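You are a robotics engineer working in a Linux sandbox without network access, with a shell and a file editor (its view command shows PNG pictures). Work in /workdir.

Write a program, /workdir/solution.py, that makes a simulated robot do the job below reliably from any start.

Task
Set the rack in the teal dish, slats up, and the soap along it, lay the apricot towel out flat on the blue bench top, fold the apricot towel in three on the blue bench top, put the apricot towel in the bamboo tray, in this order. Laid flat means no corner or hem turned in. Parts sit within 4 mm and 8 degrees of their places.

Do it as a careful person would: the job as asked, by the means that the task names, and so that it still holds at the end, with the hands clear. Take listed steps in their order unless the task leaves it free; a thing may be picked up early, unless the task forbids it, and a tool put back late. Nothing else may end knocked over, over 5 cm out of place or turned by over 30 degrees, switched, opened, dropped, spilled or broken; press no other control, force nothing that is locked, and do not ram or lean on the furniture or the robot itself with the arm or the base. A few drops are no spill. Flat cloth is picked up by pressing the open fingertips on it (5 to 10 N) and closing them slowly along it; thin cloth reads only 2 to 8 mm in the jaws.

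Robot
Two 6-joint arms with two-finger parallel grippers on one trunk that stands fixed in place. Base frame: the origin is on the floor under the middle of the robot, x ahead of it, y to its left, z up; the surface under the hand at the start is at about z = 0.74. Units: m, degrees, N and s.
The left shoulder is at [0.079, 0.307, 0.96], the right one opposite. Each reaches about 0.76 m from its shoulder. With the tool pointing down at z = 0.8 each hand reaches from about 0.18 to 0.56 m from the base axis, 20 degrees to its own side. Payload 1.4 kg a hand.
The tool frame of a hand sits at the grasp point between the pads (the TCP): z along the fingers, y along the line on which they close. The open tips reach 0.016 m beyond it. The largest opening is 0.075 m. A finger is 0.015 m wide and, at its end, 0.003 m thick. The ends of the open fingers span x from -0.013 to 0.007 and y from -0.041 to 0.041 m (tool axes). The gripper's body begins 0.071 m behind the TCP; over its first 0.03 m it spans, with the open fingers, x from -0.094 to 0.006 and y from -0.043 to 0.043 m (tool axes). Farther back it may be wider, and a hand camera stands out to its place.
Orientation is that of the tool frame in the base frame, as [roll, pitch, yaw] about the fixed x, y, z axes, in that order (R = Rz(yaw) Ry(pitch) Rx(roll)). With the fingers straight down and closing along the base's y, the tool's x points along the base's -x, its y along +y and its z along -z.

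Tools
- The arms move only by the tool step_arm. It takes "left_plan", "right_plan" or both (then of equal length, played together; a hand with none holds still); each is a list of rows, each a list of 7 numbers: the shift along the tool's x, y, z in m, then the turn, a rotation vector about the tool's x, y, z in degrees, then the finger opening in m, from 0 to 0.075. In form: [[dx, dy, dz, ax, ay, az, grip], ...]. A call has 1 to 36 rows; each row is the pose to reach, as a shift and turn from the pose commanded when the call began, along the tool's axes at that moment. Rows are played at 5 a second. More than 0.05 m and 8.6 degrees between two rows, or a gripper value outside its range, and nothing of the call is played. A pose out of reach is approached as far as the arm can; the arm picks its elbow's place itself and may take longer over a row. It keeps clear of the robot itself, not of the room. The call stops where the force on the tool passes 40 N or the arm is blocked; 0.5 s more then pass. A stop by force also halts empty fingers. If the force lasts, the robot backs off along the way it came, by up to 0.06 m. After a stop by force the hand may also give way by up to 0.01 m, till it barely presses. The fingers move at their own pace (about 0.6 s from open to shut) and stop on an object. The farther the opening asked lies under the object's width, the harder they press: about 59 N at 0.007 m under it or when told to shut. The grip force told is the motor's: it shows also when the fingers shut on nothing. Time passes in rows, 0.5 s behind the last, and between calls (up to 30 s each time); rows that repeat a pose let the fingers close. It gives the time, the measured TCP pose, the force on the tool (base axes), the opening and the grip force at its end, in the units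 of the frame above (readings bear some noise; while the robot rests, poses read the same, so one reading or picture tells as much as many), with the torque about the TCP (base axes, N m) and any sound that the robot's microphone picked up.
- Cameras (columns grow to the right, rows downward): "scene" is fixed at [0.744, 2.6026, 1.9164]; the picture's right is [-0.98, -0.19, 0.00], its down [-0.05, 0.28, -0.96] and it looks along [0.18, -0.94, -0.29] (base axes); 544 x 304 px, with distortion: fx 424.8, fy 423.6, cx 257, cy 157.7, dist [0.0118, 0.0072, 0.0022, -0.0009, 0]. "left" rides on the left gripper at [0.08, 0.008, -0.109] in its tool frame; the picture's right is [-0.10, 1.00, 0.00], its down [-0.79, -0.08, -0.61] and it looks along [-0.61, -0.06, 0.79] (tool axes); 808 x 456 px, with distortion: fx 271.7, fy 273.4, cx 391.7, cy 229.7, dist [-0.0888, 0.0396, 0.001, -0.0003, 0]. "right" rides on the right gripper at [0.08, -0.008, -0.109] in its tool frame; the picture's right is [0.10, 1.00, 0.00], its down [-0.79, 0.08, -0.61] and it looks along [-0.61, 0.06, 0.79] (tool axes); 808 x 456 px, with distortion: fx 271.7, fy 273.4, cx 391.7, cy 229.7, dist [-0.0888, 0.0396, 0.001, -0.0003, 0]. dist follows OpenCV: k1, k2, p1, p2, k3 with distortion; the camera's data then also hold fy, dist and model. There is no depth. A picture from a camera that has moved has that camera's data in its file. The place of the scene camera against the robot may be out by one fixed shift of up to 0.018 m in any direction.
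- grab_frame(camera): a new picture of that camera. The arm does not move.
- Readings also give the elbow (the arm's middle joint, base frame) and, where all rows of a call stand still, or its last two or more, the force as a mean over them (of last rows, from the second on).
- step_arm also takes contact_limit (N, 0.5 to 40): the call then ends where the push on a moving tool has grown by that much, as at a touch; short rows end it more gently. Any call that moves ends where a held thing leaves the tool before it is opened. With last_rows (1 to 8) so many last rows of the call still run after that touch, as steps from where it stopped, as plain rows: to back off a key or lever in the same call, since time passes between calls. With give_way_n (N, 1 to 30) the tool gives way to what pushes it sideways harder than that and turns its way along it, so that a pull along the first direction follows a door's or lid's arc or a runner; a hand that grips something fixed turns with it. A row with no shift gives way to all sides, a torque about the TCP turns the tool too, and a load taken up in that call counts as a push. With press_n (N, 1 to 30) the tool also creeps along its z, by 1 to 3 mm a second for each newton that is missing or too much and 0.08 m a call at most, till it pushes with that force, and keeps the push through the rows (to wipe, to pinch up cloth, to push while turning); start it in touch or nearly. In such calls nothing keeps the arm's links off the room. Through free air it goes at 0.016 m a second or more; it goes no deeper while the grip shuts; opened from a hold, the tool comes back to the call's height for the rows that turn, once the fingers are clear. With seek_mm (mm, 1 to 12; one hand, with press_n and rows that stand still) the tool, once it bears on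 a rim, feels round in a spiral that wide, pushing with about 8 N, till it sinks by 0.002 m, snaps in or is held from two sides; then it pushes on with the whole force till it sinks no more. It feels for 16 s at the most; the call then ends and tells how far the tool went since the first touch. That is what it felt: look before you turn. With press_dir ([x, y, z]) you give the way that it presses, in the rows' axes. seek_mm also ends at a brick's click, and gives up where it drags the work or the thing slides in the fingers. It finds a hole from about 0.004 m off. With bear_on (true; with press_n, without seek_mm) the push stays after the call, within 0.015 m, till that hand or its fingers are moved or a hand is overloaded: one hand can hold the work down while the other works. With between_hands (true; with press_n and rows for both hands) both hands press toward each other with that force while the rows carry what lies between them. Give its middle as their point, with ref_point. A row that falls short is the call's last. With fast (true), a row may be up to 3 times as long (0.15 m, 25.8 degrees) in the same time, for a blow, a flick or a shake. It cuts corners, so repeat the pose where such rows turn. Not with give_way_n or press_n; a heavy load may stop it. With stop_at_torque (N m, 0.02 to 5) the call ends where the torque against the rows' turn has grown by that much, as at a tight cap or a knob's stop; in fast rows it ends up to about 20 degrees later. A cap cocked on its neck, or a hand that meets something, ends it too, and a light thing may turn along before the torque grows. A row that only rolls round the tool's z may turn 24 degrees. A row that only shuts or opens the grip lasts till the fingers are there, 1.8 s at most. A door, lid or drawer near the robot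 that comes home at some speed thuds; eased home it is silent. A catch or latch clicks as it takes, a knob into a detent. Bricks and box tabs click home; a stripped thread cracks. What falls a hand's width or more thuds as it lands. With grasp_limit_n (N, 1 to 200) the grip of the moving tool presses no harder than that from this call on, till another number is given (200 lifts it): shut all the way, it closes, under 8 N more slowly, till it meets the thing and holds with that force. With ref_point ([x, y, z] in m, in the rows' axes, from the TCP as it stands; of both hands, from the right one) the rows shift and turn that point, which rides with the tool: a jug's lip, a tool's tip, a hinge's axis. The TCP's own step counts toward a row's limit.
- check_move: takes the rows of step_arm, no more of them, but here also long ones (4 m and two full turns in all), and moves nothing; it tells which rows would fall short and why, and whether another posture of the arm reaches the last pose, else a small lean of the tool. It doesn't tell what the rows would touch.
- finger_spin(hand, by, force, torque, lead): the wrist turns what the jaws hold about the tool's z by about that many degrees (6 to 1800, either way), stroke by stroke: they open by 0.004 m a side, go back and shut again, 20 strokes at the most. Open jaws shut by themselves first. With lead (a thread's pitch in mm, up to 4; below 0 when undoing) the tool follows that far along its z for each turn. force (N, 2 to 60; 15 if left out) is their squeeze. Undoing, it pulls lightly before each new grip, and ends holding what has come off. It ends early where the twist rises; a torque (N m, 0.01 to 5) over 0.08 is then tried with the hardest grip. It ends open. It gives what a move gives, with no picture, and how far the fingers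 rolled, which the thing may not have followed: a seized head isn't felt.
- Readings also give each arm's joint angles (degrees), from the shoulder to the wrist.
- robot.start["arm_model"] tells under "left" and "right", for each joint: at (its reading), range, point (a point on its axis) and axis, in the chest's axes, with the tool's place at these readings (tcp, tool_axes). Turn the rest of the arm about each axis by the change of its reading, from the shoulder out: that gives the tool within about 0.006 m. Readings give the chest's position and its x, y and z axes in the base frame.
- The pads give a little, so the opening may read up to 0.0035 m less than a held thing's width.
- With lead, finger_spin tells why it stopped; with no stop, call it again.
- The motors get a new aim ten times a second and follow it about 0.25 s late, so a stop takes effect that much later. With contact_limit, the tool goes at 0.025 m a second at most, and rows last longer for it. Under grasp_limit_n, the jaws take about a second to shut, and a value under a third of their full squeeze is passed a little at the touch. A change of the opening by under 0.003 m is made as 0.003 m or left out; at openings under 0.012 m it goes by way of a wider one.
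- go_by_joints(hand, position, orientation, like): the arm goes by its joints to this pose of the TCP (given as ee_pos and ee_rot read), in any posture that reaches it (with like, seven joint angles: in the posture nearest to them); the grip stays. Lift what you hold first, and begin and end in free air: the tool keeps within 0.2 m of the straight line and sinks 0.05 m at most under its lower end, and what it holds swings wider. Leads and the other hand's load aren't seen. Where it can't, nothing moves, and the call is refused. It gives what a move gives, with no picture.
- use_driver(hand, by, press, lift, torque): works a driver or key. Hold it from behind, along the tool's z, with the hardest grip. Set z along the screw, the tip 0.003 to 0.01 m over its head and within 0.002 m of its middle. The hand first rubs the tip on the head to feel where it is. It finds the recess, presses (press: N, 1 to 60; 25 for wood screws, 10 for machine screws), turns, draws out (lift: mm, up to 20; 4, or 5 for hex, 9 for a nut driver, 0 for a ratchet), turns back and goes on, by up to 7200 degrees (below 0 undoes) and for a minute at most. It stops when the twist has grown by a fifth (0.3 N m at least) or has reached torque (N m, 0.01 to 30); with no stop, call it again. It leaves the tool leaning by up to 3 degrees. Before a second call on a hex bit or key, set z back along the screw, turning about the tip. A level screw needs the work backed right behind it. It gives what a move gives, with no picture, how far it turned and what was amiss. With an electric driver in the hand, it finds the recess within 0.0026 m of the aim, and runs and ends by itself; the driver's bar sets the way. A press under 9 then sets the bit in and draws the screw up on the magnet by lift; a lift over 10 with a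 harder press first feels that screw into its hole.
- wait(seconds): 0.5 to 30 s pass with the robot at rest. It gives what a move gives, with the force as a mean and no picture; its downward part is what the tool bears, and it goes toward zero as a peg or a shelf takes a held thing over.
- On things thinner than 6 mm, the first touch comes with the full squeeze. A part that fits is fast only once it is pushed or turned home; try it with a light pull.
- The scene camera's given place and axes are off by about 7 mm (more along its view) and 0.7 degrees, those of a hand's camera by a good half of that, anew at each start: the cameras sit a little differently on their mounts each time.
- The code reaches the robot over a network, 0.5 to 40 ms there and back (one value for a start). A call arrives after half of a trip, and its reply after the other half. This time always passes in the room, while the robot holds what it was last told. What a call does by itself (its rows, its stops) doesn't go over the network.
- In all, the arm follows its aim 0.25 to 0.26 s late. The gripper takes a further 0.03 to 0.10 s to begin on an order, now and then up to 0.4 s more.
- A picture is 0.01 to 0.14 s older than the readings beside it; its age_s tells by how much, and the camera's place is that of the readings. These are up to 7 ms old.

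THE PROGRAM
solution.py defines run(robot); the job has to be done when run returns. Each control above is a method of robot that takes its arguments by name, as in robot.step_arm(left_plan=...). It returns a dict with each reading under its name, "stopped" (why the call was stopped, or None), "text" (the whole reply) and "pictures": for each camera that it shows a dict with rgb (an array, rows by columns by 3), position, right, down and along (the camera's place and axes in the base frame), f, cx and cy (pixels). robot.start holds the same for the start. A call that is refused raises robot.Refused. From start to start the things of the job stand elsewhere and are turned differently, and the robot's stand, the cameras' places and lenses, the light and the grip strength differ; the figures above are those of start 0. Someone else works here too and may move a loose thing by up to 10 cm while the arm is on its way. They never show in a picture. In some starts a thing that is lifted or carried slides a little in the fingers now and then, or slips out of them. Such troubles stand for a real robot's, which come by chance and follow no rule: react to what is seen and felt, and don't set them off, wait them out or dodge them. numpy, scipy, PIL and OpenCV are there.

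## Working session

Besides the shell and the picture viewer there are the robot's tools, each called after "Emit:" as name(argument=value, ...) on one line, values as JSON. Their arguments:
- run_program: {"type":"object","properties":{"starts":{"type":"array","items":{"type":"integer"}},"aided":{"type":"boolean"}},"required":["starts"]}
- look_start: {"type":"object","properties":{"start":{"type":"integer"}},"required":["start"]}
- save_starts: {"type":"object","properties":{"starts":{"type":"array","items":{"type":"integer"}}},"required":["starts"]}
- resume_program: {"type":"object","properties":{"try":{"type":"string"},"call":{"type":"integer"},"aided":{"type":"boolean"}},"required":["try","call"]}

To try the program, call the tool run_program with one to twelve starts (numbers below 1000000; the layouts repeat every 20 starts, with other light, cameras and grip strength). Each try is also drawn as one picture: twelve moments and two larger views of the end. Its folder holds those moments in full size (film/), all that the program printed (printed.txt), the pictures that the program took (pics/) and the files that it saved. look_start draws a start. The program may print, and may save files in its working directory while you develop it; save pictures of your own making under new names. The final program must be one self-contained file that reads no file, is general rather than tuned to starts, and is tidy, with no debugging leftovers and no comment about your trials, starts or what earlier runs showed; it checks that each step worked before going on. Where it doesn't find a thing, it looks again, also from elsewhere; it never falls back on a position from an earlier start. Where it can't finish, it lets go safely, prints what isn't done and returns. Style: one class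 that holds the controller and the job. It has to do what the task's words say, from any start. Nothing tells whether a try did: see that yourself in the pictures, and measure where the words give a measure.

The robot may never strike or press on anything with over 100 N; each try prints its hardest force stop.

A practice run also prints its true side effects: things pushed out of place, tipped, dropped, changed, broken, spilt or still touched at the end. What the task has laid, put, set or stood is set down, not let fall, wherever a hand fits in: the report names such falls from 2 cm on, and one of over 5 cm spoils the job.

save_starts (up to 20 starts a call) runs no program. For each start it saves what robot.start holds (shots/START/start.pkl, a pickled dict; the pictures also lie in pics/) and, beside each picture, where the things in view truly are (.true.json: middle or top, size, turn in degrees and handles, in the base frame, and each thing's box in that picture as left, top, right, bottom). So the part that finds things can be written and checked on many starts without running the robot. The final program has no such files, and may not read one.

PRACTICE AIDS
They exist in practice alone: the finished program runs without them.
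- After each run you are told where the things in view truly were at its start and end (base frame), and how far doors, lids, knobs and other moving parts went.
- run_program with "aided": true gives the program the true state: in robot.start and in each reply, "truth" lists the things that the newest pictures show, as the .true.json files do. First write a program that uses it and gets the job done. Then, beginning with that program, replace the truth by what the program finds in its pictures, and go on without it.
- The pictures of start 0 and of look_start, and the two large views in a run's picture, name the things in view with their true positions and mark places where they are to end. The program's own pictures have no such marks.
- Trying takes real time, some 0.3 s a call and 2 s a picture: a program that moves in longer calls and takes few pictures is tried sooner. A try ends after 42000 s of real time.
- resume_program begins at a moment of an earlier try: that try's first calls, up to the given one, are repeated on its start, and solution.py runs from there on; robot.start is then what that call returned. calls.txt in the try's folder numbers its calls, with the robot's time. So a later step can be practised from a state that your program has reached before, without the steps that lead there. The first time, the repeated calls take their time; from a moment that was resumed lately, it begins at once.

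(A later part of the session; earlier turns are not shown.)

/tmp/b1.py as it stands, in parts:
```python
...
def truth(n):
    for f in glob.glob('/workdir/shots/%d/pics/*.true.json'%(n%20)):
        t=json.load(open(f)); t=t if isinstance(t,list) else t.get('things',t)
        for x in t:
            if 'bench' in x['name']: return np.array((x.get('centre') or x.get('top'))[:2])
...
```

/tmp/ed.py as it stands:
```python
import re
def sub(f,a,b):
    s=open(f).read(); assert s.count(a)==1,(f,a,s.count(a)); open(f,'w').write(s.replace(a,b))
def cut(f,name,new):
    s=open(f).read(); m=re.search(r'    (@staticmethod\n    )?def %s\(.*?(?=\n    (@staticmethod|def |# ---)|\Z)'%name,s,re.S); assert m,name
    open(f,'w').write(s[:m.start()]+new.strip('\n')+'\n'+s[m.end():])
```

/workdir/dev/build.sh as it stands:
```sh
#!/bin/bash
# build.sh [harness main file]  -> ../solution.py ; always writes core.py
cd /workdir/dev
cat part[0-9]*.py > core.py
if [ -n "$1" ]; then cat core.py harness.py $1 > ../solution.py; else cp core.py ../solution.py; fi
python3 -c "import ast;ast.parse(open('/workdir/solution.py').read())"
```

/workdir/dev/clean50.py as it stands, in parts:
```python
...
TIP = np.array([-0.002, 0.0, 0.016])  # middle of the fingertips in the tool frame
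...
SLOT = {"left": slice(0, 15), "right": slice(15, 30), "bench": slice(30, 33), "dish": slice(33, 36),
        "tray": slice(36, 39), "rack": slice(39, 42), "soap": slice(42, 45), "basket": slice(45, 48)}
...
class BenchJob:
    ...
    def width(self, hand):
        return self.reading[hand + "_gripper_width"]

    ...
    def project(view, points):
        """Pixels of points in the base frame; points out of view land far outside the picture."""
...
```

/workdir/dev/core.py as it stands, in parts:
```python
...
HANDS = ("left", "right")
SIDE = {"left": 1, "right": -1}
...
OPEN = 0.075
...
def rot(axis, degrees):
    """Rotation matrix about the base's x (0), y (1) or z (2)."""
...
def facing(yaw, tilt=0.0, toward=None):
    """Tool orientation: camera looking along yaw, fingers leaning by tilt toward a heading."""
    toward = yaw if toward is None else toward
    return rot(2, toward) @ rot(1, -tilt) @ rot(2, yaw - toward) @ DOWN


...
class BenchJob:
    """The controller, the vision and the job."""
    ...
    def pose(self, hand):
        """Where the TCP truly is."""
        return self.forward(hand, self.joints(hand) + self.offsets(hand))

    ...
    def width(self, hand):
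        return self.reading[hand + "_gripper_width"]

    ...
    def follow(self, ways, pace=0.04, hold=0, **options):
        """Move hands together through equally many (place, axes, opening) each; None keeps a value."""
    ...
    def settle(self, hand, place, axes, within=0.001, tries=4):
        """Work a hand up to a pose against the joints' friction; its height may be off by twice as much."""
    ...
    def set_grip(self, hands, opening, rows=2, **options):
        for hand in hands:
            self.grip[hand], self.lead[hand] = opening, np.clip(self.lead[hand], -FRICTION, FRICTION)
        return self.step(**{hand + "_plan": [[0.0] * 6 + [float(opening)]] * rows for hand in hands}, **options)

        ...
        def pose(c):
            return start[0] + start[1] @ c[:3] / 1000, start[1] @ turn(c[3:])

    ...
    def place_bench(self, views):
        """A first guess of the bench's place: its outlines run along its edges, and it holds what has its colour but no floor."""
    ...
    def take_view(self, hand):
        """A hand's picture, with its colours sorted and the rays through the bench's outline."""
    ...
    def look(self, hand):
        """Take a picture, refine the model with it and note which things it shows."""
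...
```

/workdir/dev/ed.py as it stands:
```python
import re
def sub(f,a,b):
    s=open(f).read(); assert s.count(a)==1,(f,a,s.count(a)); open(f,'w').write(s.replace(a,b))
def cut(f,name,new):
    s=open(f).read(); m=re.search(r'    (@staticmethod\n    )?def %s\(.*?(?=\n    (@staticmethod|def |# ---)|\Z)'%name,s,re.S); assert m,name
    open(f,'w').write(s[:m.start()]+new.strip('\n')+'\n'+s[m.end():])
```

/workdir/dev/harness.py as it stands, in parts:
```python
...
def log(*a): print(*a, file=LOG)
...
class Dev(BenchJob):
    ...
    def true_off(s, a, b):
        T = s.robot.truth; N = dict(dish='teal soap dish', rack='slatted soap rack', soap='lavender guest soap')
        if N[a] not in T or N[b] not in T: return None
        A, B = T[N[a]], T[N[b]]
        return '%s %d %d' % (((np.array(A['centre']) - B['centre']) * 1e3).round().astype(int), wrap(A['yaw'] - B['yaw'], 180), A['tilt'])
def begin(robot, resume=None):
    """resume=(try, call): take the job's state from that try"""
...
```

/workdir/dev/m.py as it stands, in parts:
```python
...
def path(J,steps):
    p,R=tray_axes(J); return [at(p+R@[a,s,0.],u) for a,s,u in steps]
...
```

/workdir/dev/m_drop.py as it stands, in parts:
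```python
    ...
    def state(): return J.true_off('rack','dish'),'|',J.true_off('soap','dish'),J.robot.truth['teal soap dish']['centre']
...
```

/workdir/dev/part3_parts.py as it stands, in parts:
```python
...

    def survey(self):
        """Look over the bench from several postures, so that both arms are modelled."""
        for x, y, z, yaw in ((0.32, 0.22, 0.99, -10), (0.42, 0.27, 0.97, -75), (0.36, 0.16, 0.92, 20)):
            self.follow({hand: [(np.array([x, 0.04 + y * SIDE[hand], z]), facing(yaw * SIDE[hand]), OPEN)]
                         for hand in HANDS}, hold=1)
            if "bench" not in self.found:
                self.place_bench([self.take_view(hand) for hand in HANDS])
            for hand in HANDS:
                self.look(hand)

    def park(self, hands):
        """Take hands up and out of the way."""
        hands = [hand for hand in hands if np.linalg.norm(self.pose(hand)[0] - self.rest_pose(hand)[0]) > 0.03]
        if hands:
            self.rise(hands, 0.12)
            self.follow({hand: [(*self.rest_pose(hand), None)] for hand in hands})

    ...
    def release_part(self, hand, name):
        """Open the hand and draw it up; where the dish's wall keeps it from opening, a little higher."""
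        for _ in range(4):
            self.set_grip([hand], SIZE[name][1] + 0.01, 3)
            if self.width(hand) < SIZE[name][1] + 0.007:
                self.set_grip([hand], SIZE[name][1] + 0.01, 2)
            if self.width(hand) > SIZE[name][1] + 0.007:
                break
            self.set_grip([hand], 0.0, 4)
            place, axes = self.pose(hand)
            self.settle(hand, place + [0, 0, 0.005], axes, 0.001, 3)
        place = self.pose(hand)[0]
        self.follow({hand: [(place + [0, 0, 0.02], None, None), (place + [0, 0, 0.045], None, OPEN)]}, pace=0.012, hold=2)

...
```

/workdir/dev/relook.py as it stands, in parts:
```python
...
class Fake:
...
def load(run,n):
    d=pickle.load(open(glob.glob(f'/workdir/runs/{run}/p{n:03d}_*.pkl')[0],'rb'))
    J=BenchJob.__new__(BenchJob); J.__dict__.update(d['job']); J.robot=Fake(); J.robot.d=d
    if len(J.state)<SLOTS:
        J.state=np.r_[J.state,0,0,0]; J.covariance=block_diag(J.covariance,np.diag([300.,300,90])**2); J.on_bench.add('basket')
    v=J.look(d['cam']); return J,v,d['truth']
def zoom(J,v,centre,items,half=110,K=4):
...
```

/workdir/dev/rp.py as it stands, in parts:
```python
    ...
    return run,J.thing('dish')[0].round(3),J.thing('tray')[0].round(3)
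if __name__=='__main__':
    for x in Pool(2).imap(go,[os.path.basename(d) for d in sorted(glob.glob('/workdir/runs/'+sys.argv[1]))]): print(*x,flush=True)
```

```bash
cd /workdir/dev; ./build.sh; cp clean50.py ../solution.py; export PYTHONPATH=$PYTHONPATH:.:/tmp
cat > /tmp/w1.py <<'P'
from relook import *
ims=[]
for run,ns in (('054_start567',(15,25,28,39)),('054_start547',(15,25,28,36))):
    have=sorted(int(f.split('/p')[-1][:3]) for f in glob.glob(f'/workdir/runs/{run}/p0*_right.pkl'))
    print(run,have[:10])
    for n in [h for h in have if h>12][:4]:
        J,v,T=load(run,n); print(n,J.tips_known,J.state[SLOT['right']].round(1),J.play['right'].round(1))
        c=v.tool[0]+v.tool[1]@TIP; im=np.ascontiguousarray(zoom(J,v,c,[],90,3)[::-1,::-1]); u,w=J.project(v,c)[0]
        for side in (-1,1):
            for x in (.006,-.012):
                p=(J.project(v,v.tool[0]+v.tool[1]@[x,side*(J.width('right')/2+.0017),TIP[2]])[0]-[u-90,w-90])*3+1
                cv2.circle(im,tuple(p.round().astype(int).tolist()),3,(255,0,0),1)
        ims.append(im[...,::-1])
cv2.imwrite('/tmp/z.png',np.vstack([np.hstack(ims[i:i+4]) for i in (0,4)]))
P
python3 /tmp/w1.py; for s in 547 571 556 545 558; do echo $s; grep -n "release_part" -B6 ../runs/054_start$s/log.txt | head -9 | cut -c1-150; done
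```

```text
054_start567 [5, 8, 11, 15, 25, 28, 39, 61, 64, 70]
15 set() [ 0.7 -1.5  0.8 -2.6 -1.9 -1.2  3.6 -2.5 -1.5 -0.1  0.1  0.1  1.2  1.2  1. ] [-0.1 -0.   0.1  0.1 -0.2 -0.3]
25 set() [ 0.5 -1.3  0.8 -2.7 -1.8 -1.4  4.8 -2.2 -2.  -0.   0.1  0.1  1.2  1.4  1.2] [-0.1  0.2  0.1  0.   0.4 -0.2]
28 set() [ 0.4 -1.2  0.8 -2.8 -1.8 -1.4  5.1 -1.9 -2.2 -0.   0.1  0.1  1.2  1.4  1.3] [-0.1  0.1  0.1  0.1  0.2 -0. ]
39 set() [ 0.4 -1.1  0.8 -2.8 -1.8 -1.4  5.4 -1.8 -2.3 -0.   0.1  0.1  1.2  1.4  1.4] [-0.1  0.1  0.1  0.   0.3 -0. ]
054_start547 [5, 8, 11, 15, 26, 29, 32, 43, 46]
15 set() [ 0.2 -0.6  0.7 -3.4 -2.  -1.2 -1.7  0.6  1.3 -0.1  0.2  0.1 -0.   1.7  0.7] [-0.2  0.1  0.1 -0.2  0.1 -0.3]
26 set() [ 0.3 -0.3  0.6 -3.5 -2.  -1.1 -2.3  0.8  0.9 -0.1  0.2  0.   0.1  1.5  0.9] [ 0.   0.2  0.1 -0.1  0.  -0.1]
29 set() [ 0.3 -0.1  0.6 -3.6 -2.1 -1.1 -2.3  1.   0.8 -0.   0.1  0.   0.2  1.4  1. ] [-0.   0.1  0.1 -0.1 -0.   0. ]
32 set() [ 0.4 -0.   0.5 -3.6 -2.  -1.1 -2.6  0.9  0.8 -0.   0.1  0.   0.2  1.5  1.1] [ 0.1  0.1  0.  -0.  -0.1 -0.1]
547
40-39 34.8 play_rows<move<settle 1 R[ 0.429 -0.029  0.018] w0.0493 F[-4.8, -4.6, 0.4] 
41-40 35.5 play_rows<move<settle 1 R[ 0.433 -0.026  0.021] w0.0493 F[-1.9, -1.9, -0.7] 
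42-41 36.2 play_rows<move<settle 1 R[ 0.433 -0.026  0.021] w0.0493 F[2.1, 2.1, 0.3] 
43-42 37.0 play_rows<move<settle 1 R[ 0.431 -0.029  0.018] w0.0493 F[2.0, 2.0, -1.3] 
44-43 look right ['dish']
45-    held rack est [ 0.6 -0.5  8.3] 0.1 2 true [ 0 -1  8] 0 2
46:44 38.4 set_grip<release_part<put<g 3 R[ 0.431 -0.03   0.018] w0.0605 F[2.1, 3.1, -0.2] 
47:45 40.3 play_rows<release_part<put 7 R[ 0.431 -0.031  0.06 ] w0.0749 F[-0.7, -0.3, -1.9] 
--
571
33-33 29.9 play_rows<move<settle 1 L[0.424 0.084 0.018] w0.0493 F[-2.3, 2.1, 0.5] 
34-34 30.6 play_rows<move<settle 1 L[0.427 0.087 0.021] w0.0493 F[-1.8, 1.0, -2.1] 
35-35 31.4 play_rows<move<settle 1 L[0.427 0.083 0.02 ] w0.0493 F[1.9, -0.4, 0.4] 
36-36 32.1 play_rows<move<settle 1 L[0.425 0.086 0.02 ] w0.0493 F[2.9, -1.5, -1.4] 
37-37 look left ['dish', 'soap']
38-    held rack est [-0.9  0.3  7.7] -0.2 0 true [-1  0  8] 0 1
39:38 33.5 set_grip<release_part<put<g 3 L[0.423 0.086 0.019] w0.0602 F[1.3, -1.1, -0.8] 
40:39 35.4 play_rows<release_part<put 7 L[0.424 0.085 0.064] w0.0751 F[0.9, 0.7, -0.4] 
--
556
33-33 32.0 play_rows<move<settle 1 R[0.42  0.073 0.018] w0.0492 F[-3.5, -3.7, 1.2] 
34-34 32.7 play_rows<move<settle 1 R[0.421 0.073 0.019] w0.0492 F[2.5, 3.1, -1.2] 
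35-35 33.5 play_rows<move<settle 1 R[0.421 0.074 0.019] w0.0492 F[-2.0, -1.2, -0.7] 
36-36 34.2 play_rows<move<settle 1 R[0.421 0.072 0.019] w0.0492 F[-1.9, -0.6, -1.8] 
37-37 look right ['dish', 'soap']
38-    held rack est [-0.  -0.9  8.3] -0.3 0 true [2 0 9] 0 1
39:38 35.5 set_grip<release_part<put<g 3 R[0.422 0.074 0.019] w0.0602 F[1.8, 3.0, -0.1] 
40:39 37.5 play_rows<release_part<put 7 R[0.423 0.074 0.062] w0.0750 F[0.5, 0.5, -1.9] 
--
545
40-39 look right ['dish']
41-    held rack est [-1.3  1.1  9.9] 0.1 1 true [-2  2 11] 1 1
42-40 34.9 play_rows<move<settle 1 R[0.451 0.023 0.021] w0.0494 F[0.6, 1.0, 0.6] 
43-41 35.6 play_rows<move<settle 1 R[0.453 0.021 0.021] w0.0494 F[-0.2, 0.8, 1.7] 
44-42 look right ['dish']
45-    held rack est [ 0.1 -0.8 10.4] 0.1 0 true [-1  0 11] 1 1
46:43 37.1 set_grip<release_part<put<g 3 R[0.454 0.022 0.021] w0.0603 F[0.1, 0.9, 2.2] 
47:44 39.0 play_rows<release_part<put 7 R[0.453 0.017 0.058] w0.0749 F[-0.8, 0.6, -1.0] 
--
558
31-31 30.2 play_rows<move<settle 1 R[ 0.373 -0.095  0.021] w0.0492 F[-3.7, -2.2, 0.9] 
32-32 30.9 play_rows<move<settle 1 R[ 0.373 -0.098  0.019] w0.0492 F[0.2, -0.6, 1.2] 
33-33 31.6 play_rows<move<settle 1 R[ 0.37  -0.097  0.02 ] w0.0492 F[0.0, 0.0, -1.1] 
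34-34 32.3 play_rows<move<settle 1 R[ 0.372 -0.098  0.019] w0.0492 F[-1.1, -1.1, -0.1] 
35-35 look right ['dish', 'soap']
36-    held rack est [-0.5  0.8  8.1] 0.7 1 true [-1  1  9] 1 0
37:36 33.7 set_grip<release_part<put<g 3 R[ 0.372 -0.097  0.019] w0.0603 F[0.3, -0.2, -1.0] 
38:37 35.6 play_rows<release_part<put 7 R[ 0.374 -0.096  0.063] w0.0751 F[-0.5, -0.4, -1.1] 
--
```

View /tmp/z.png

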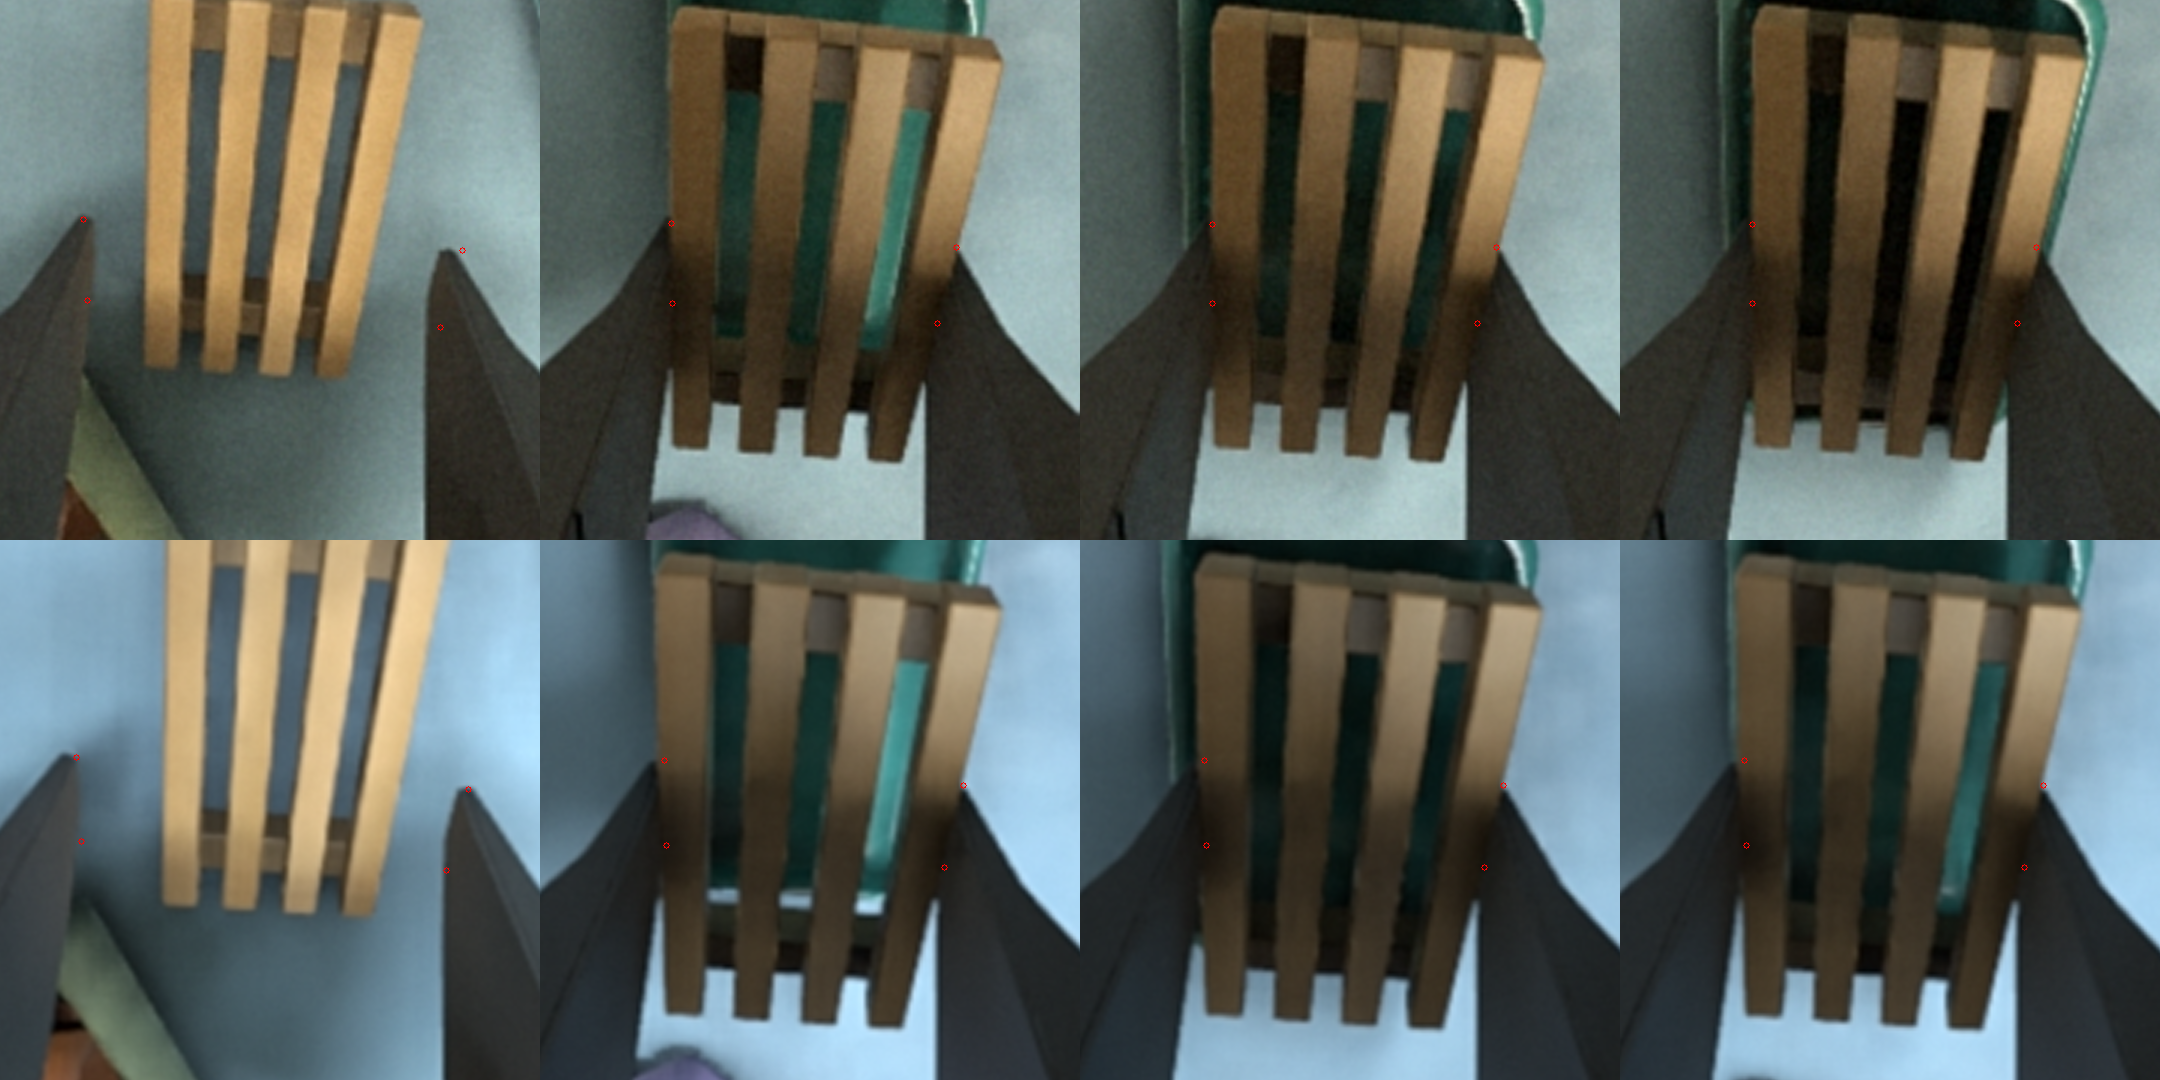

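```bash
cd /workdir/dev; export PYTHONPATH=$PYTHONPATH:.:/tmp
cat > /tmp/w2.py <<'P'
import pickle,glob,os,sys
for d in sorted(glob.glob('/workdir/runs/0[2-5]*')):
    F=sorted(glob.glob(d+'/p0*_*.pkl'))
    if not os.path.exists(d+'/log.txt') or not F: continue
    first={}
    for f in F[:14]:
        try: j=pickle.load(open(f,'rb'))['job']
        except Exception as e: continue
        for h in j.get('tips_known',()): first.setdefault(h,os.path.basename(f)[1:4])
    if int(os.path.basename(F[0])[1:4])<8: print(os.path.basename(d),first)
P
python3 /tmp/w2.py
```

```text
020_start102 {'left': '003', 'right': '005'}
020_start103 {'left': '003'}
020_start106 {'left': '006'}
020_start111 {'left': '009'}
020_start115 {}
020_start117 {'left': '006'}
020_start80 {'left': '003', 'right': '005'}
020_start81 {'left': '003', 'right': '008'}
020_start85 {'left': '009', 'right': '012'}
020_start88 {'right': '033'}
020_start93 {'left': '003'}
020_start96 {'right': '005', 'left': '009'}
021_start120 {'left': '003', 'right': '005'}
021_start121 {'right': '008', 'left': '009'}
021_start122 {'left': '003', 'right': '005'}
021_start123 {'left': '003'}
021_start144 {'right': '005', 'left': '006'}
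021_start145 {'left': '009', 'right': '012'}
021_start146 {'left': '006'}
021_start147 {}
021_start168 {'right': '005'}
021_start169 {'right': '005', 'left': '006'}
021_start170 {'left': '003'}
021_start171 {'left': '009'}
035_start200 {'left': '003', 'right': '005'}
035_start201 {'left': '003'}
035_start202 {'right': '005', 'left': '006'}
035_start204 {'right': '005', 'left': '006'}
035_start205 {'left': '009', 'right': '013'}
035_start208 {'right': '005'}
035_start209 {'right': '005', 'left': '006'}
035_start210 {'left': '003'}
035_start211 {'left': '009'}
035_start213 {'left': '003'}
035_start215 {}
035_start216 {'right': '005', 'left': '009'}
037_start303 {'left': '003', 'right': '026'}
037_start305 {'left': '009'}
037_start306 {'left': '006'}
037_start307 {}
037_start309 {'right': '005', 'left': '006'}
037_start311 {'left': '009'}
037_start312 {'left': '003', 'right': '046'}
037_start313 {'left': '009', 'right': '025'}
037_start314 {'left': '006'}
037_start317 {'left': '006'}
037_start318 {'right': '005'}
037_start319 {'right': '025'}
040_start202 {'right': '007', 'left': '008'}
040_start303 {'left': '005'}
040_start307 {}
040_start312 {'left': '005', 'right': '049'}
040_start314 {'left': '008'}
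040_start319 {'right': '025'}
040_start402 {'left': '005', 'right': '007'}
040_start414 {'left': '005', 'right': '046'}
041_start400 {'left': '005', 'right': '007'}
041_start402 {'left': '005', 'right': '007'}
041_start405 {'left': '011', 'right': '015'}
041_start407 {}
041_start411 {'left': '011'}
041_start413 {'left': '005', 'right': '029'}
041_start414 {'left': '008', 'right': '040'}
041_start416 {'left': '011', 'right': '015'}
044_start500 {'left': '005', 'right': '007'}
044_start501 {'left': '005', 'right': '010'}
044_start502 {'left': '005', 'right': '007'}
044_start503 {'left': '005', 'right': '050'}
044_start504 {'right': '007', 'left': '008'}
044_start505 {'right': '015'}
044_start506 {'left': '008', 'right': '015'}
044_start507 {}
044_start508 {'right': '007'}
044_start511 {'left': '011'}
044_start512 {'left': '005', 'right': '044'}
044_start517 {'left': '005'}
054_start545 {'left': '005', 'right': '015'}
054_start547 {'right': '051'}
054_start556 {'right': '007', 'left': '011'}
054_start558 {'right': '007'}
054_start567 {'left': '070'}
054_start571 {'left': '011'}
```

```bash
cd /workdir/dev; export PYTHONPATH=$PYTHONPATH:.:/tmp
cat > /tmp/w3.py <<'P'
from relook import *
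import os
from multiprocessing import Pool
def why(J,view):
    opening=J.width(view.hand); out=[]; ims=[]
    for side in (-1,1):
        point = np.array([0.006, side * (opening / 2 + 0.0017), TIP[2]])
        u, v = J.project(view, view.tool[0] + view.tool[1] @ point)[0].round().astype(int)
        window = np.s_[v - 28:v + 36, u - 30:u + 30]
        ims.append(view.picture['rgb'][window])
        patch = cv2.resize(view.relative[window].max(2), None, fx=4, fy=4)
        behind, finger = np.percentile(patch, 75), np.percentile(patch, 4)
        _, labels = cv2.connectedComponents((patch < (behind + finger) / 2).astype(np.uint8))
        if behind < 2 * finger or not labels[-1].any(): out.append('c%.1f'%(behind/finger)); continue
        ys, xs = np.nonzero(labels == np.bincount(labels[-1][labels[-1] > 0]).argmax())
        top = ys.min()
        if not 8 < top < len(patch) - 45: out.append('top'); continue
        w=np.ptp(xs[ys == top + 40]) / 4
        if not 11 < w < 17: out.append('w%.0f'%w); continue
        pixel = [u - 30 + xs[ys == top + 8].mean() / 4 - 0.375, v - 28 + top / 4 - 0.5]
        m=view.mask["bench"][int(pixel[1]) - 8:int(pixel[1]) - 4, int(pixel[0]) - 5:int(pixel[0]) + 6].mean()
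        out.append('ok' if m==1 else 'm%.1f'%m)
    return out,np.hstack(ims)
def go(d):
    run=os.path.basename(d); rows=[]
    for h in HANDS:
        ims=[]
        for f in sorted(glob.glob(d+f'/p0*_{h}.pkl')):
            n=int(os.path.basename(f)[1:4]); p=pickle.load(open(f,'rb'))
            if p['job']['reading'][h+'_gripper_width']<.06: continue
            J=BenchJob.__new__(BenchJob); J.__dict__.update(p['job']); J.robot=Fake(); J.robot.d=p; v=J.take_view(h)
            o,im=why(J,v); im=np.ascontiguousarray(cv2.resize(im,None,fx=1.5,fy=1.5)[...,::-1]); cv2.putText(im,f'{run[-3:]}{h[0]}{n} '+' '.join(o),(2,11),0,.4,(0,255,255),1); ims.append(im)
            if len(ims)==5: break
        rows+=ims+[np.zeros((96,180,3),np.uint8)]*(5-len(ims))
    return np.hstack(rows)
if __name__=='__main__':
    D=[d for p in sys.argv[1:] for d in sorted(glob.glob('/workdir/runs/'+p))]
    cv2.imwrite('/tmp/z.png',np.vstack(Pool(2).map(go,D)))
P
python3 /tmp/w3.py '054_*' '044_*'
```

```text
(no output)
```

View /tmp/z.png

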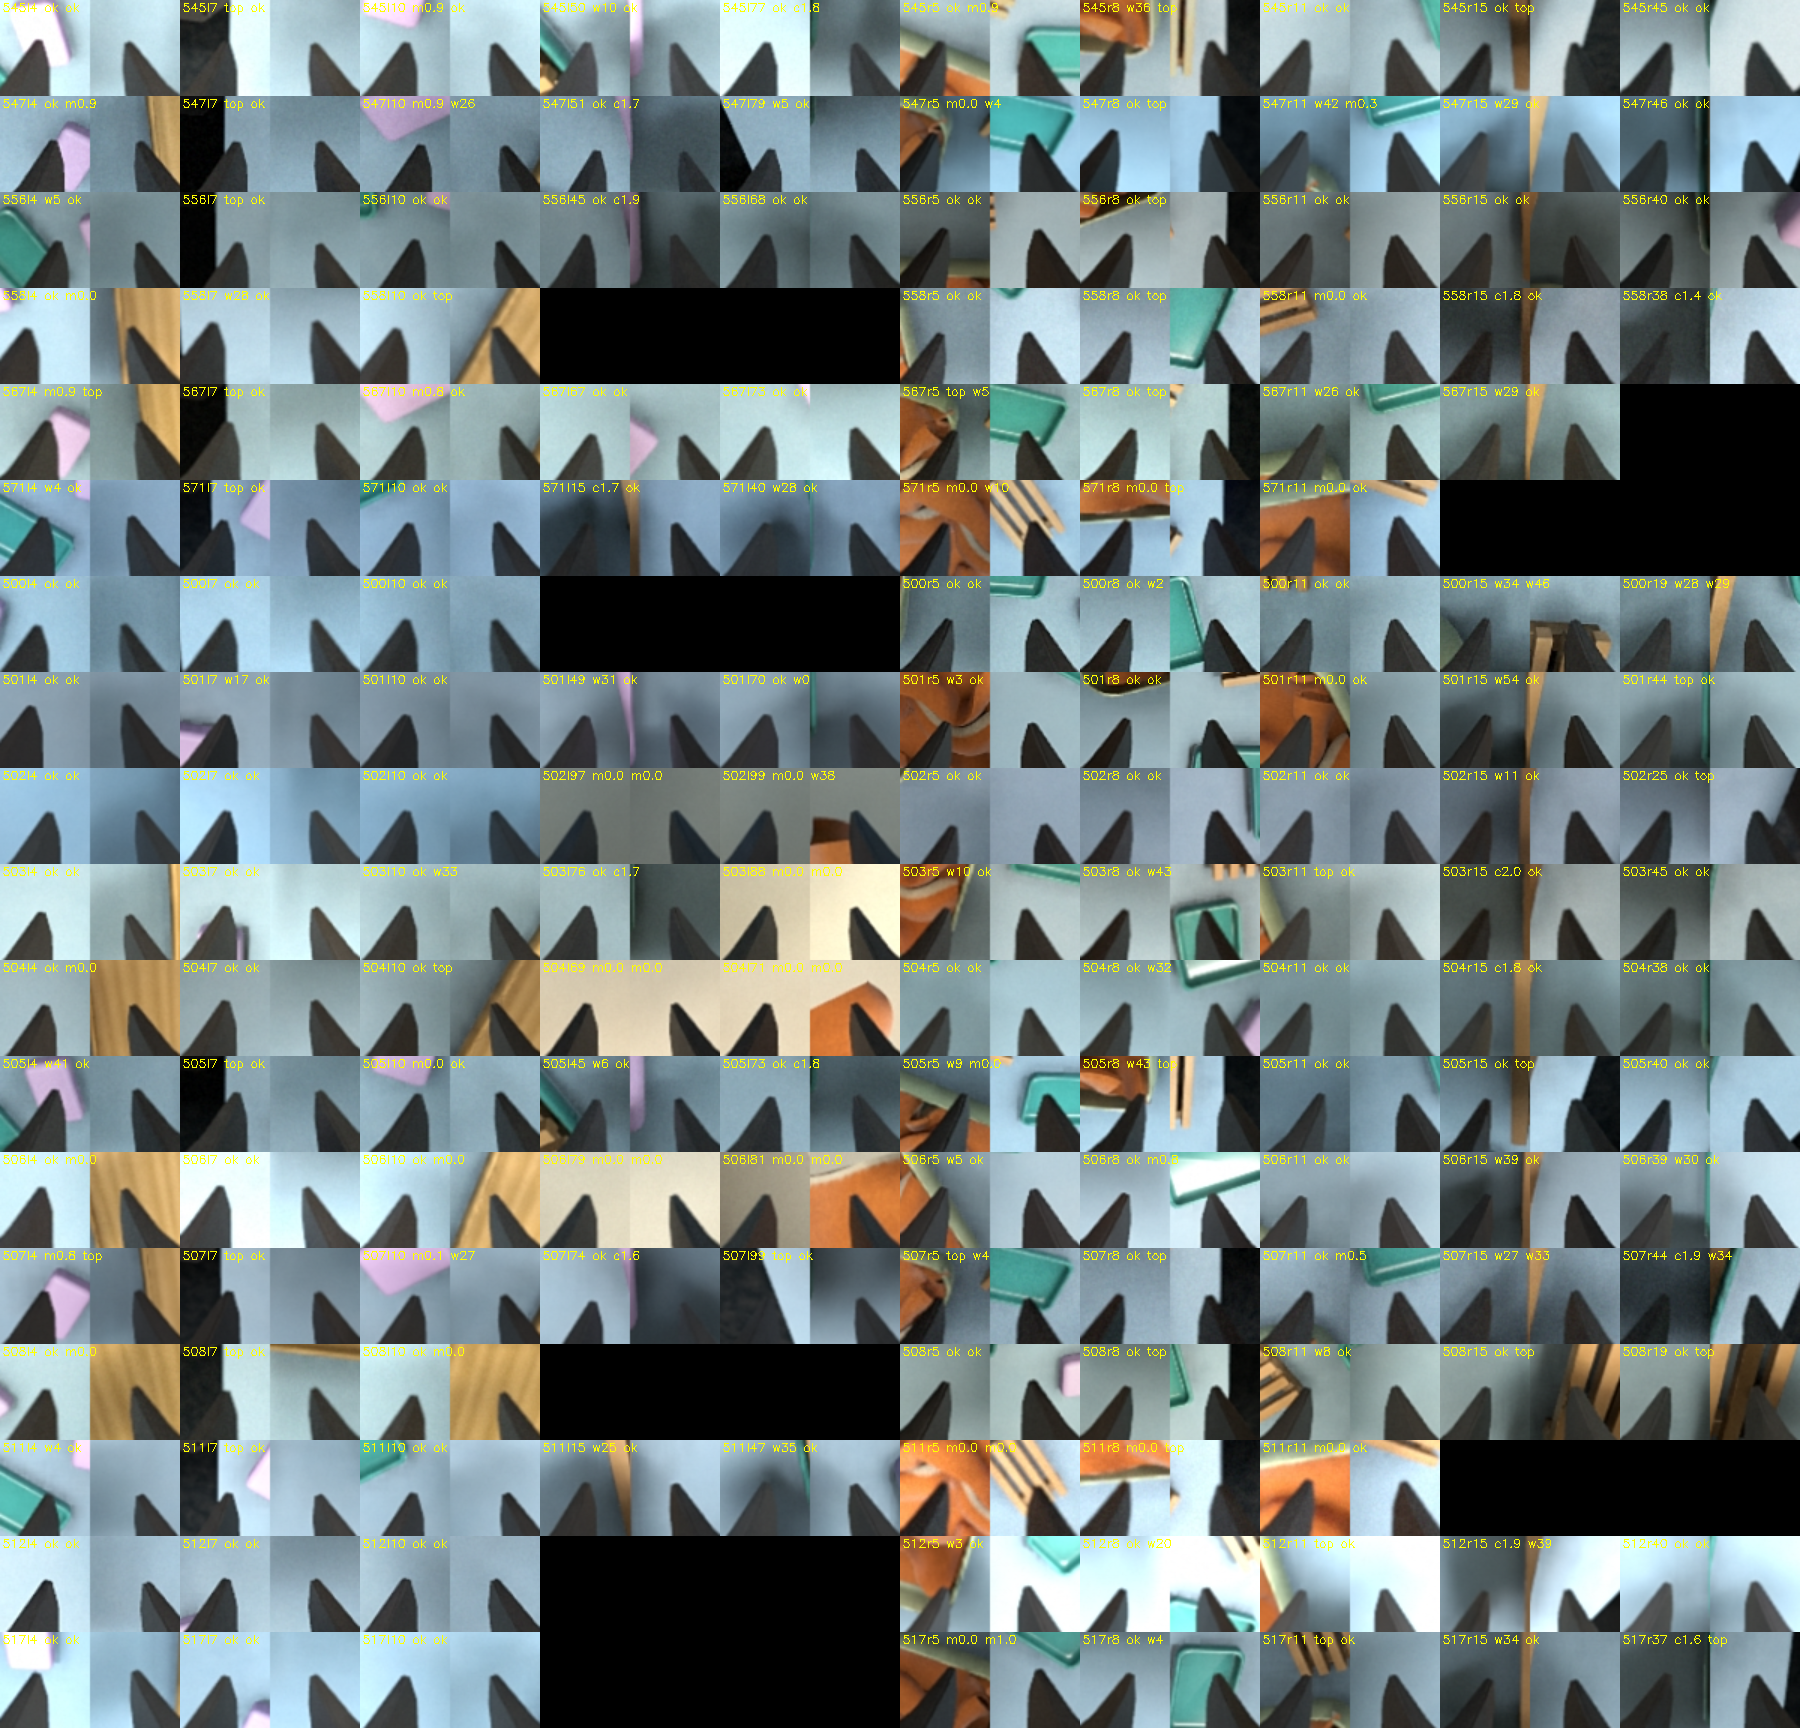

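```bash
cd /workdir/dev; export PYTHONPATH=$PYTHONPATH:.:/tmp
python3 - <<'P'
from ed import *
f='part3_parts.py'
cut(f,'survey','''    def survey(self):
        """Look over the bench from several postures, so that both arms are modelled.

        The later postures are taken only till all fingertips have shown against the bare bench.
        """
        for count, (x, y, z, yaw, tilt) in enumerate(((0.32, 0.22, 0.99, -10, 0), (0.42, 0.27, 0.97, -75, 0), (0.36, 0.16, 0.92, 20, 0),
                                                      (0.45, 0.16, 0.93, -15, 15), (0.5, 0.16, 0.91, -30, 20), (0.48, 0.15, 0.96, 0, 20))):
            if count > 2 and len(self.tips_known) == len(HANDS):
                break
            self.follow({hand: [(np.array([x, 0.04 + y * SIDE[hand], z]), facing(yaw * SIDE[hand], tilt), OPEN)]
                         for hand in HANDS}, hold=1)
            if "bench" not in self.found:
                self.place_bench([self.take_view(hand) for hand in HANDS])
            for hand in HANDS:
                self.look(hand)
''')
sub(f,'''            self.set_grip([hand], 0.0, 4)
            place, axes = self.pose(hand)
            self.settle(hand, place + [0, 0, 0.005], axes, 0.001, 3)''','''            self.set_grip([hand], 0.0, 6, grasp_limit_n=200)  # the pads give, so that the fingers come free of the dish
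            place, axes = self.pose(hand)
            self.settle(hand, place + [0, 0, 0.005], axes, 0.001, 3)''')
P
sed -n '/def survey/,/def park/p' part3_parts.py; grep -n "grasp_limit_n" part*.py
cat > m_wedge.py <<'P'
def run(robot):
    J = begin(robot,('054_start567',39))
    real=Dev.settle
    def st(s,*a):
        r=real(s,*a); s.look('right'); log('  ## after lift',s.true_off('rack','dish'),s.robot.truth['teal soap dish']['centre'],s.reading['right_grasp_force']); return r
    Dev.settle=st
    J.release_part('right','rack'); J.look('right'); log('  ## end',J.true_off('rack','dish'),J.robot.truth['teal soap dish']['centre'])
    print(open('log.txt').read()[-2500:])
P
./build.sh m_wedge.py
```

```text
    def survey(self):
        """Look over the bench from several postures, so that both arms are modelled.

        The later postures are taken only till all fingertips have shown against the bare bench.
        """
        for count, (x, y, z, yaw, tilt) in enumerate(((0.32, 0.22, 0.99, -10, 0), (0.42, 0.27, 0.97, -75, 0), (0.36, 0.16, 0.92, 20, 0),
                                                      (0.45, 0.16, 0.93, -15, 15), (0.5, 0.16, 0.91, -30, 20), (0.48, 0.15, 0.96, 0, 20))):
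            if count > 2 and len(self.tips_known) == len(HANDS):
                break
            self.follow({hand: [(np.array([x, 0.04 + y * SIDE[hand], z]), facing(yaw * SIDE[hand], tilt), OPEN)]
                         for hand in HANDS}, hold=1)
            if "bench" not in self.found:
                self.place_bench([self.take_view(hand) for hand in HANDS])
            for hand in HANDS:
                self.look(hand)

    def park(self, hands):
part3_parts.py:160:        self.set_grip([hand], 0.0, 6, grasp_limit_n=25)
part3_parts.py:256:            self.set_grip([hand], 0.0, 6, grasp_limit_n=200)  # the pads give, so that the fingers come free of the dish
part4_cloth.py:69:        if self.step(**{hand + "_plan": plan}, press_n=force, press_dir=[float(v) for v in -axes[2]], grasp_limit_n=200):
part4_cloth.py:215:            self.set_grip([hand], 0.0, 4, grasp_limit_n=200)
```

Emit:
resume_program(try="054_start567", call=39, aided=true)

```text
start 567: the program ran to its end; ended at 61 s after 17 calls; force stops 0; side effects: none; picture: runs/055_start567/film.png
truly, at the start (base frame, m): teal soap dish middle [0.423, -0.034, 0.748], turned -88.0 degrees; slatted soap rack middle [0.422, -0.153, 0.751], turned 151.0 degrees; lavender guest soap middle [0.438, 0.134, 0.752], turned 132.0 degrees; apricot towel middle [0.521, -0.329, 0.76], its own corners [[0.439, -0.226, 0.769], [0.42, -0.405, 0.747], [0.593, -0.434, 0.782], [0.622, -0.247, 0.747]], 31% lying open; blue bench top top [0.678, 0.12, 0.74], turned -90.0 degrees; guest tray top [0.542, 0.451, 0.745], turned -90.0 degrees; towel basket middle [0.523, -0.329, 0.757], turned -96.0 degrees
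truly, at the end (base frame, m): teal soap dish middle [0.422, -0.033, 0.748], turned -88.0 degrees; slatted soap rack middle [0.423, -0.032, 0.755], turned -90.0 degrees; lavender guest soap middle [0.438, 0.134, 0.752], turned 132.0 degrees; apricot towel middle [0.521, -0.329, 0.76], its own corners [[0.439, -0.226, 0.769], [0.42, -0.405, 0.747], [0.593, -0.434, 0.782], [0.622, -0.247, 0.747]], 31% lying open; blue bench top top [0.678, 0.12, 0.74], turned -90.0 degrees; guest tray top [0.542, 0.451, 0.745], turned -90.0 degrees; towel basket middle [0.523, -0.329, 0.757], turned -96.0 degrees; bamboo tray middle [0.542, 0.451, 0.75], turned -90.0 degrees; flush valve board middle [0.688, 0.12, 0.548], turned -90.0 degrees
40 41.5 set_grip<release_part 3 R[ 0.431 -0.023  0.02 ] w0.0491 F[0.1, -0.2, 5.1] 
41 42.4 set_grip<release_part 2 R[ 0.431 -0.023  0.02 ] w0.0491 F[0.7, -0.4, 5.3] 
42 44.4 set_grip<release_part 6 R[ 0.431 -0.023  0.019] w0.0490 F[-1.1, -0.6, 4.5] 
43 45.1 play_rows<move<settle 1 R[ 0.431 -0.023  0.02 ] w0.0490 F[0.0, -0.5, -1.4] 
44 45.9 play_rows<move<settle 1 R[ 0.43  -0.023  0.02 ] w0.0490 F[-1.9, -1.9, -2.1] 
45 46.6 play_rows<move<settle 1 R[ 0.432 -0.023  0.023] w0.0490 F[1.7, 1.8, -2.6] 
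46 look right ['dish']
  ## after lift [0 2 8] 0 1 [0.423, -0.034, 0.751] 54.3
47 52.7 set_grip<release_part 3 R[ 0.432 -0.024  0.023] w0.0491 F[1.8, 1.0, -2.9] 
48 53.6 set_grip<release_part 2 R[ 0.432 -0.024  0.023] w0.0491 F[1.2, 1.6, -3.0] 
49 55.5 set_grip<release_part 6 R[ 0.432 -0.023  0.025] w0.0490 F[0.0, -0.3, -0.7] 
50 56.3 play_rows<move<settle 1 R[ 0.434 -0.023  0.033] w0.0490 F[-1.5, -1.4, -0.4] 
51 57.0 play_rows<move<settle 1 R[ 0.433 -0.022  0.034] w0.0490 F[0.3, 0.5, 0.0] 
52 57.8 play_rows<move<settle 1 R[ 0.433 -0.024  0.031] w0.0490 F[0.8, 0.1, 0.6] 
53 look right ['dish']
  ## after lift [ 1  2 18] 0 0 [0.422, -0.033, 0.748] 55.0
54 59.2 set_grip<release_part 3 R[ 0.432 -0.022  0.03 ] w0.0600 F[0.3, 0.2, 1.3] 
55 61.1 play_rows<release_part 7 R[ 0.433 -0.023  0.074] w0.0750 F[1.9, 0.2, -0.7] 
56 look right ['dish', 'soap']
  ## end [1 1 7] -2 0 [0.422, -0.033, 0.748]
```

```bash
cd /workdir/dev; cat > m_wedge.py <<'P'
def run(robot):
    J = begin(robot,('054_start567',39)); h='right'
    def rep(t): J.look(h); log('  ##',t,J.true_off('rack','dish'),J.robot.truth['teal soap dish']['centre'],J.robot.truth['teal soap dish']['yaw'],J.reading['right_grasp_force'],J.width(h))
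    place,axes=J.pose(h)
    J.set_grip([h],.06,3); J.set_grip([h],.06,2); J.set_grip([h],0.,4); rep('shut')
    J.settle(h,place+[0,0,.003],axes,.001,3); rep('lift')
    tip=J.tip(h)
    for k in range(2):
        J.follow({h:[(tip-axes@rot(1,a)@TIP,axes@rot(1,a),None) for a in (7,-7,0)]},hold=1); rep('rock')
    J.set_grip([h],0.,6,grasp_limit_n=200); rep('squeeze')
    J.set_grip([h],.06,3); rep('open')
    print(open('log.txt').read()[-2500:])
P
./build.sh m_wedge.py
```

```text
(no output)
```

Emit:
resume_program(try="054_start567", call=39, aided=true)

```text
start 567: the program ran to its end; ended at 53 s after 16 calls; force stops 0; side effects: guest dish is still touched; picture: runs/056_start567/film.png
truly, at the start (base frame, m): teal soap dish middle [0.423, -0.034, 0.748], turned -88.0 degrees; slatted soap rack middle [0.422, -0.153, 0.751], turned 151.0 degrees; lavender guest soap middle [0.438, 0.134, 0.752], turned 132.0 degrees; apricot towel middle [0.521, -0.329, 0.76], its own corners [[0.439, -0.226, 0.769], [0.42, -0.405, 0.747], [0.593, -0.434, 0.782], [0.622, -0.247, 0.747]], 31% lying open; blue bench top top [0.678, 0.12, 0.74], turned -90.0 degrees; guest tray top [0.542, 0.451, 0.745], turned -90.0 degrees; towel basket middle [0.523, -0.329, 0.757], turned -96.0 degrees
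truly, at the end (base frame, m): teal soap dish middle [0.419, -0.036, 0.748], turned -88.0 degrees; slatted soap rack middle [0.421, -0.037, 0.755], turned -87.0 degrees; lavender guest soap middle [0.438, 0.134, 0.752], turned 132.0 degrees; apricot towel middle [0.521, -0.329, 0.76], its own corners [[0.439, -0.226, 0.769], [0.42, -0.405, 0.747], [0.593, -0.434, 0.782], [0.622, -0.247, 0.747]], 31% lying open; blue bench top top [0.678, 0.12, 0.74], turned -90.0 degrees; guest tray top [0.542, 0.451, 0.745], turned -90.0 degrees; towel basket middle [0.523, -0.329, 0.757], turned -96.0 degrees; bamboo tray middle [0.542, 0.451, 0.75], turned -90.0 degrees; flush valve board middle [0.688, 0.12, 0.548], turned -90.0 degrees
40 41.5 set_grip<_run_code 3 R[ 0.431 -0.023  0.02 ] w0.0491 F[0.8, -0.8, 4.9] 
41 42.4 set_grip<_run_code 2 R[ 0.431 -0.023  0.02 ] w0.0491 F[-0.2, 0.4, 4.9] 
42 44.0 set_grip<_run_code 4 R[ 0.431 -0.023  0.02 ] w0.0491 F[-0.8, -0.4, 5.2] 
43 look right ['dish']
  ## shut [0 2 8] 0 1 [0.423, -0.034, 0.748] -88.0 21.7 0.0491
44 44.9 play_rows<move<settle 1 R[ 0.432 -0.024  0.02 ] w0.0491 F[-0.2, -0.5, -1.2] 
45 45.6 play_rows<move<settle 1 R[ 0.431 -0.023  0.02 ] w0.0491 F[-0.1, -0.4, -2.1] 
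46 46.4 play_rows<move<settle 1 R[ 0.428 -0.028  0.022] w0.0491 F[-0.7, -0.5, -3.3] 
47 look right ['dish']
  ## lift [0 1 8] 0 1 [0.419, -0.037, 0.75] -88.0 22.5 0.0491
48 48.2 play_rows 6 R[ 0.432 -0.023  0.033] w0.0493 F[-1.9, -2.7, 0.1] 
49 look right ['dish']
  ## rock [ 3  1 20] -1 1 [0.418, -0.036, 0.748] -88.0 23.0 0.0493
50 49.9 play_rows 5 R[ 0.431 -0.026  0.025] w0.0493 F[-2.4, -3.4, 0.9] 
51 look right ['dish']
  ## rock [ 3 -1 11] 0 1 [0.418, -0.036, 0.748] -88.0 22.6 0.0493
52 51.7 set_grip<_run_code 6 R[ 0.431 -0.026  0.025] w0.0490 F[-3.2, -2.0, 1.9] 
53 look right ['dish']
  ## squeeze [ 2 -1 11] 0 2 [0.418, -0.036, 0.748] -88.0 53.2 0.049
54 53.2 set_grip<_run_code 3 R[ 0.43  -0.026  0.024] w0.0600 F[-1.5, -1.5, 1.3] 
55 look right ['dish']
  ## open [ 2 -1  7] 1 0 [0.419, -0.036, 0.748] -88.0 0.2 0.06
```

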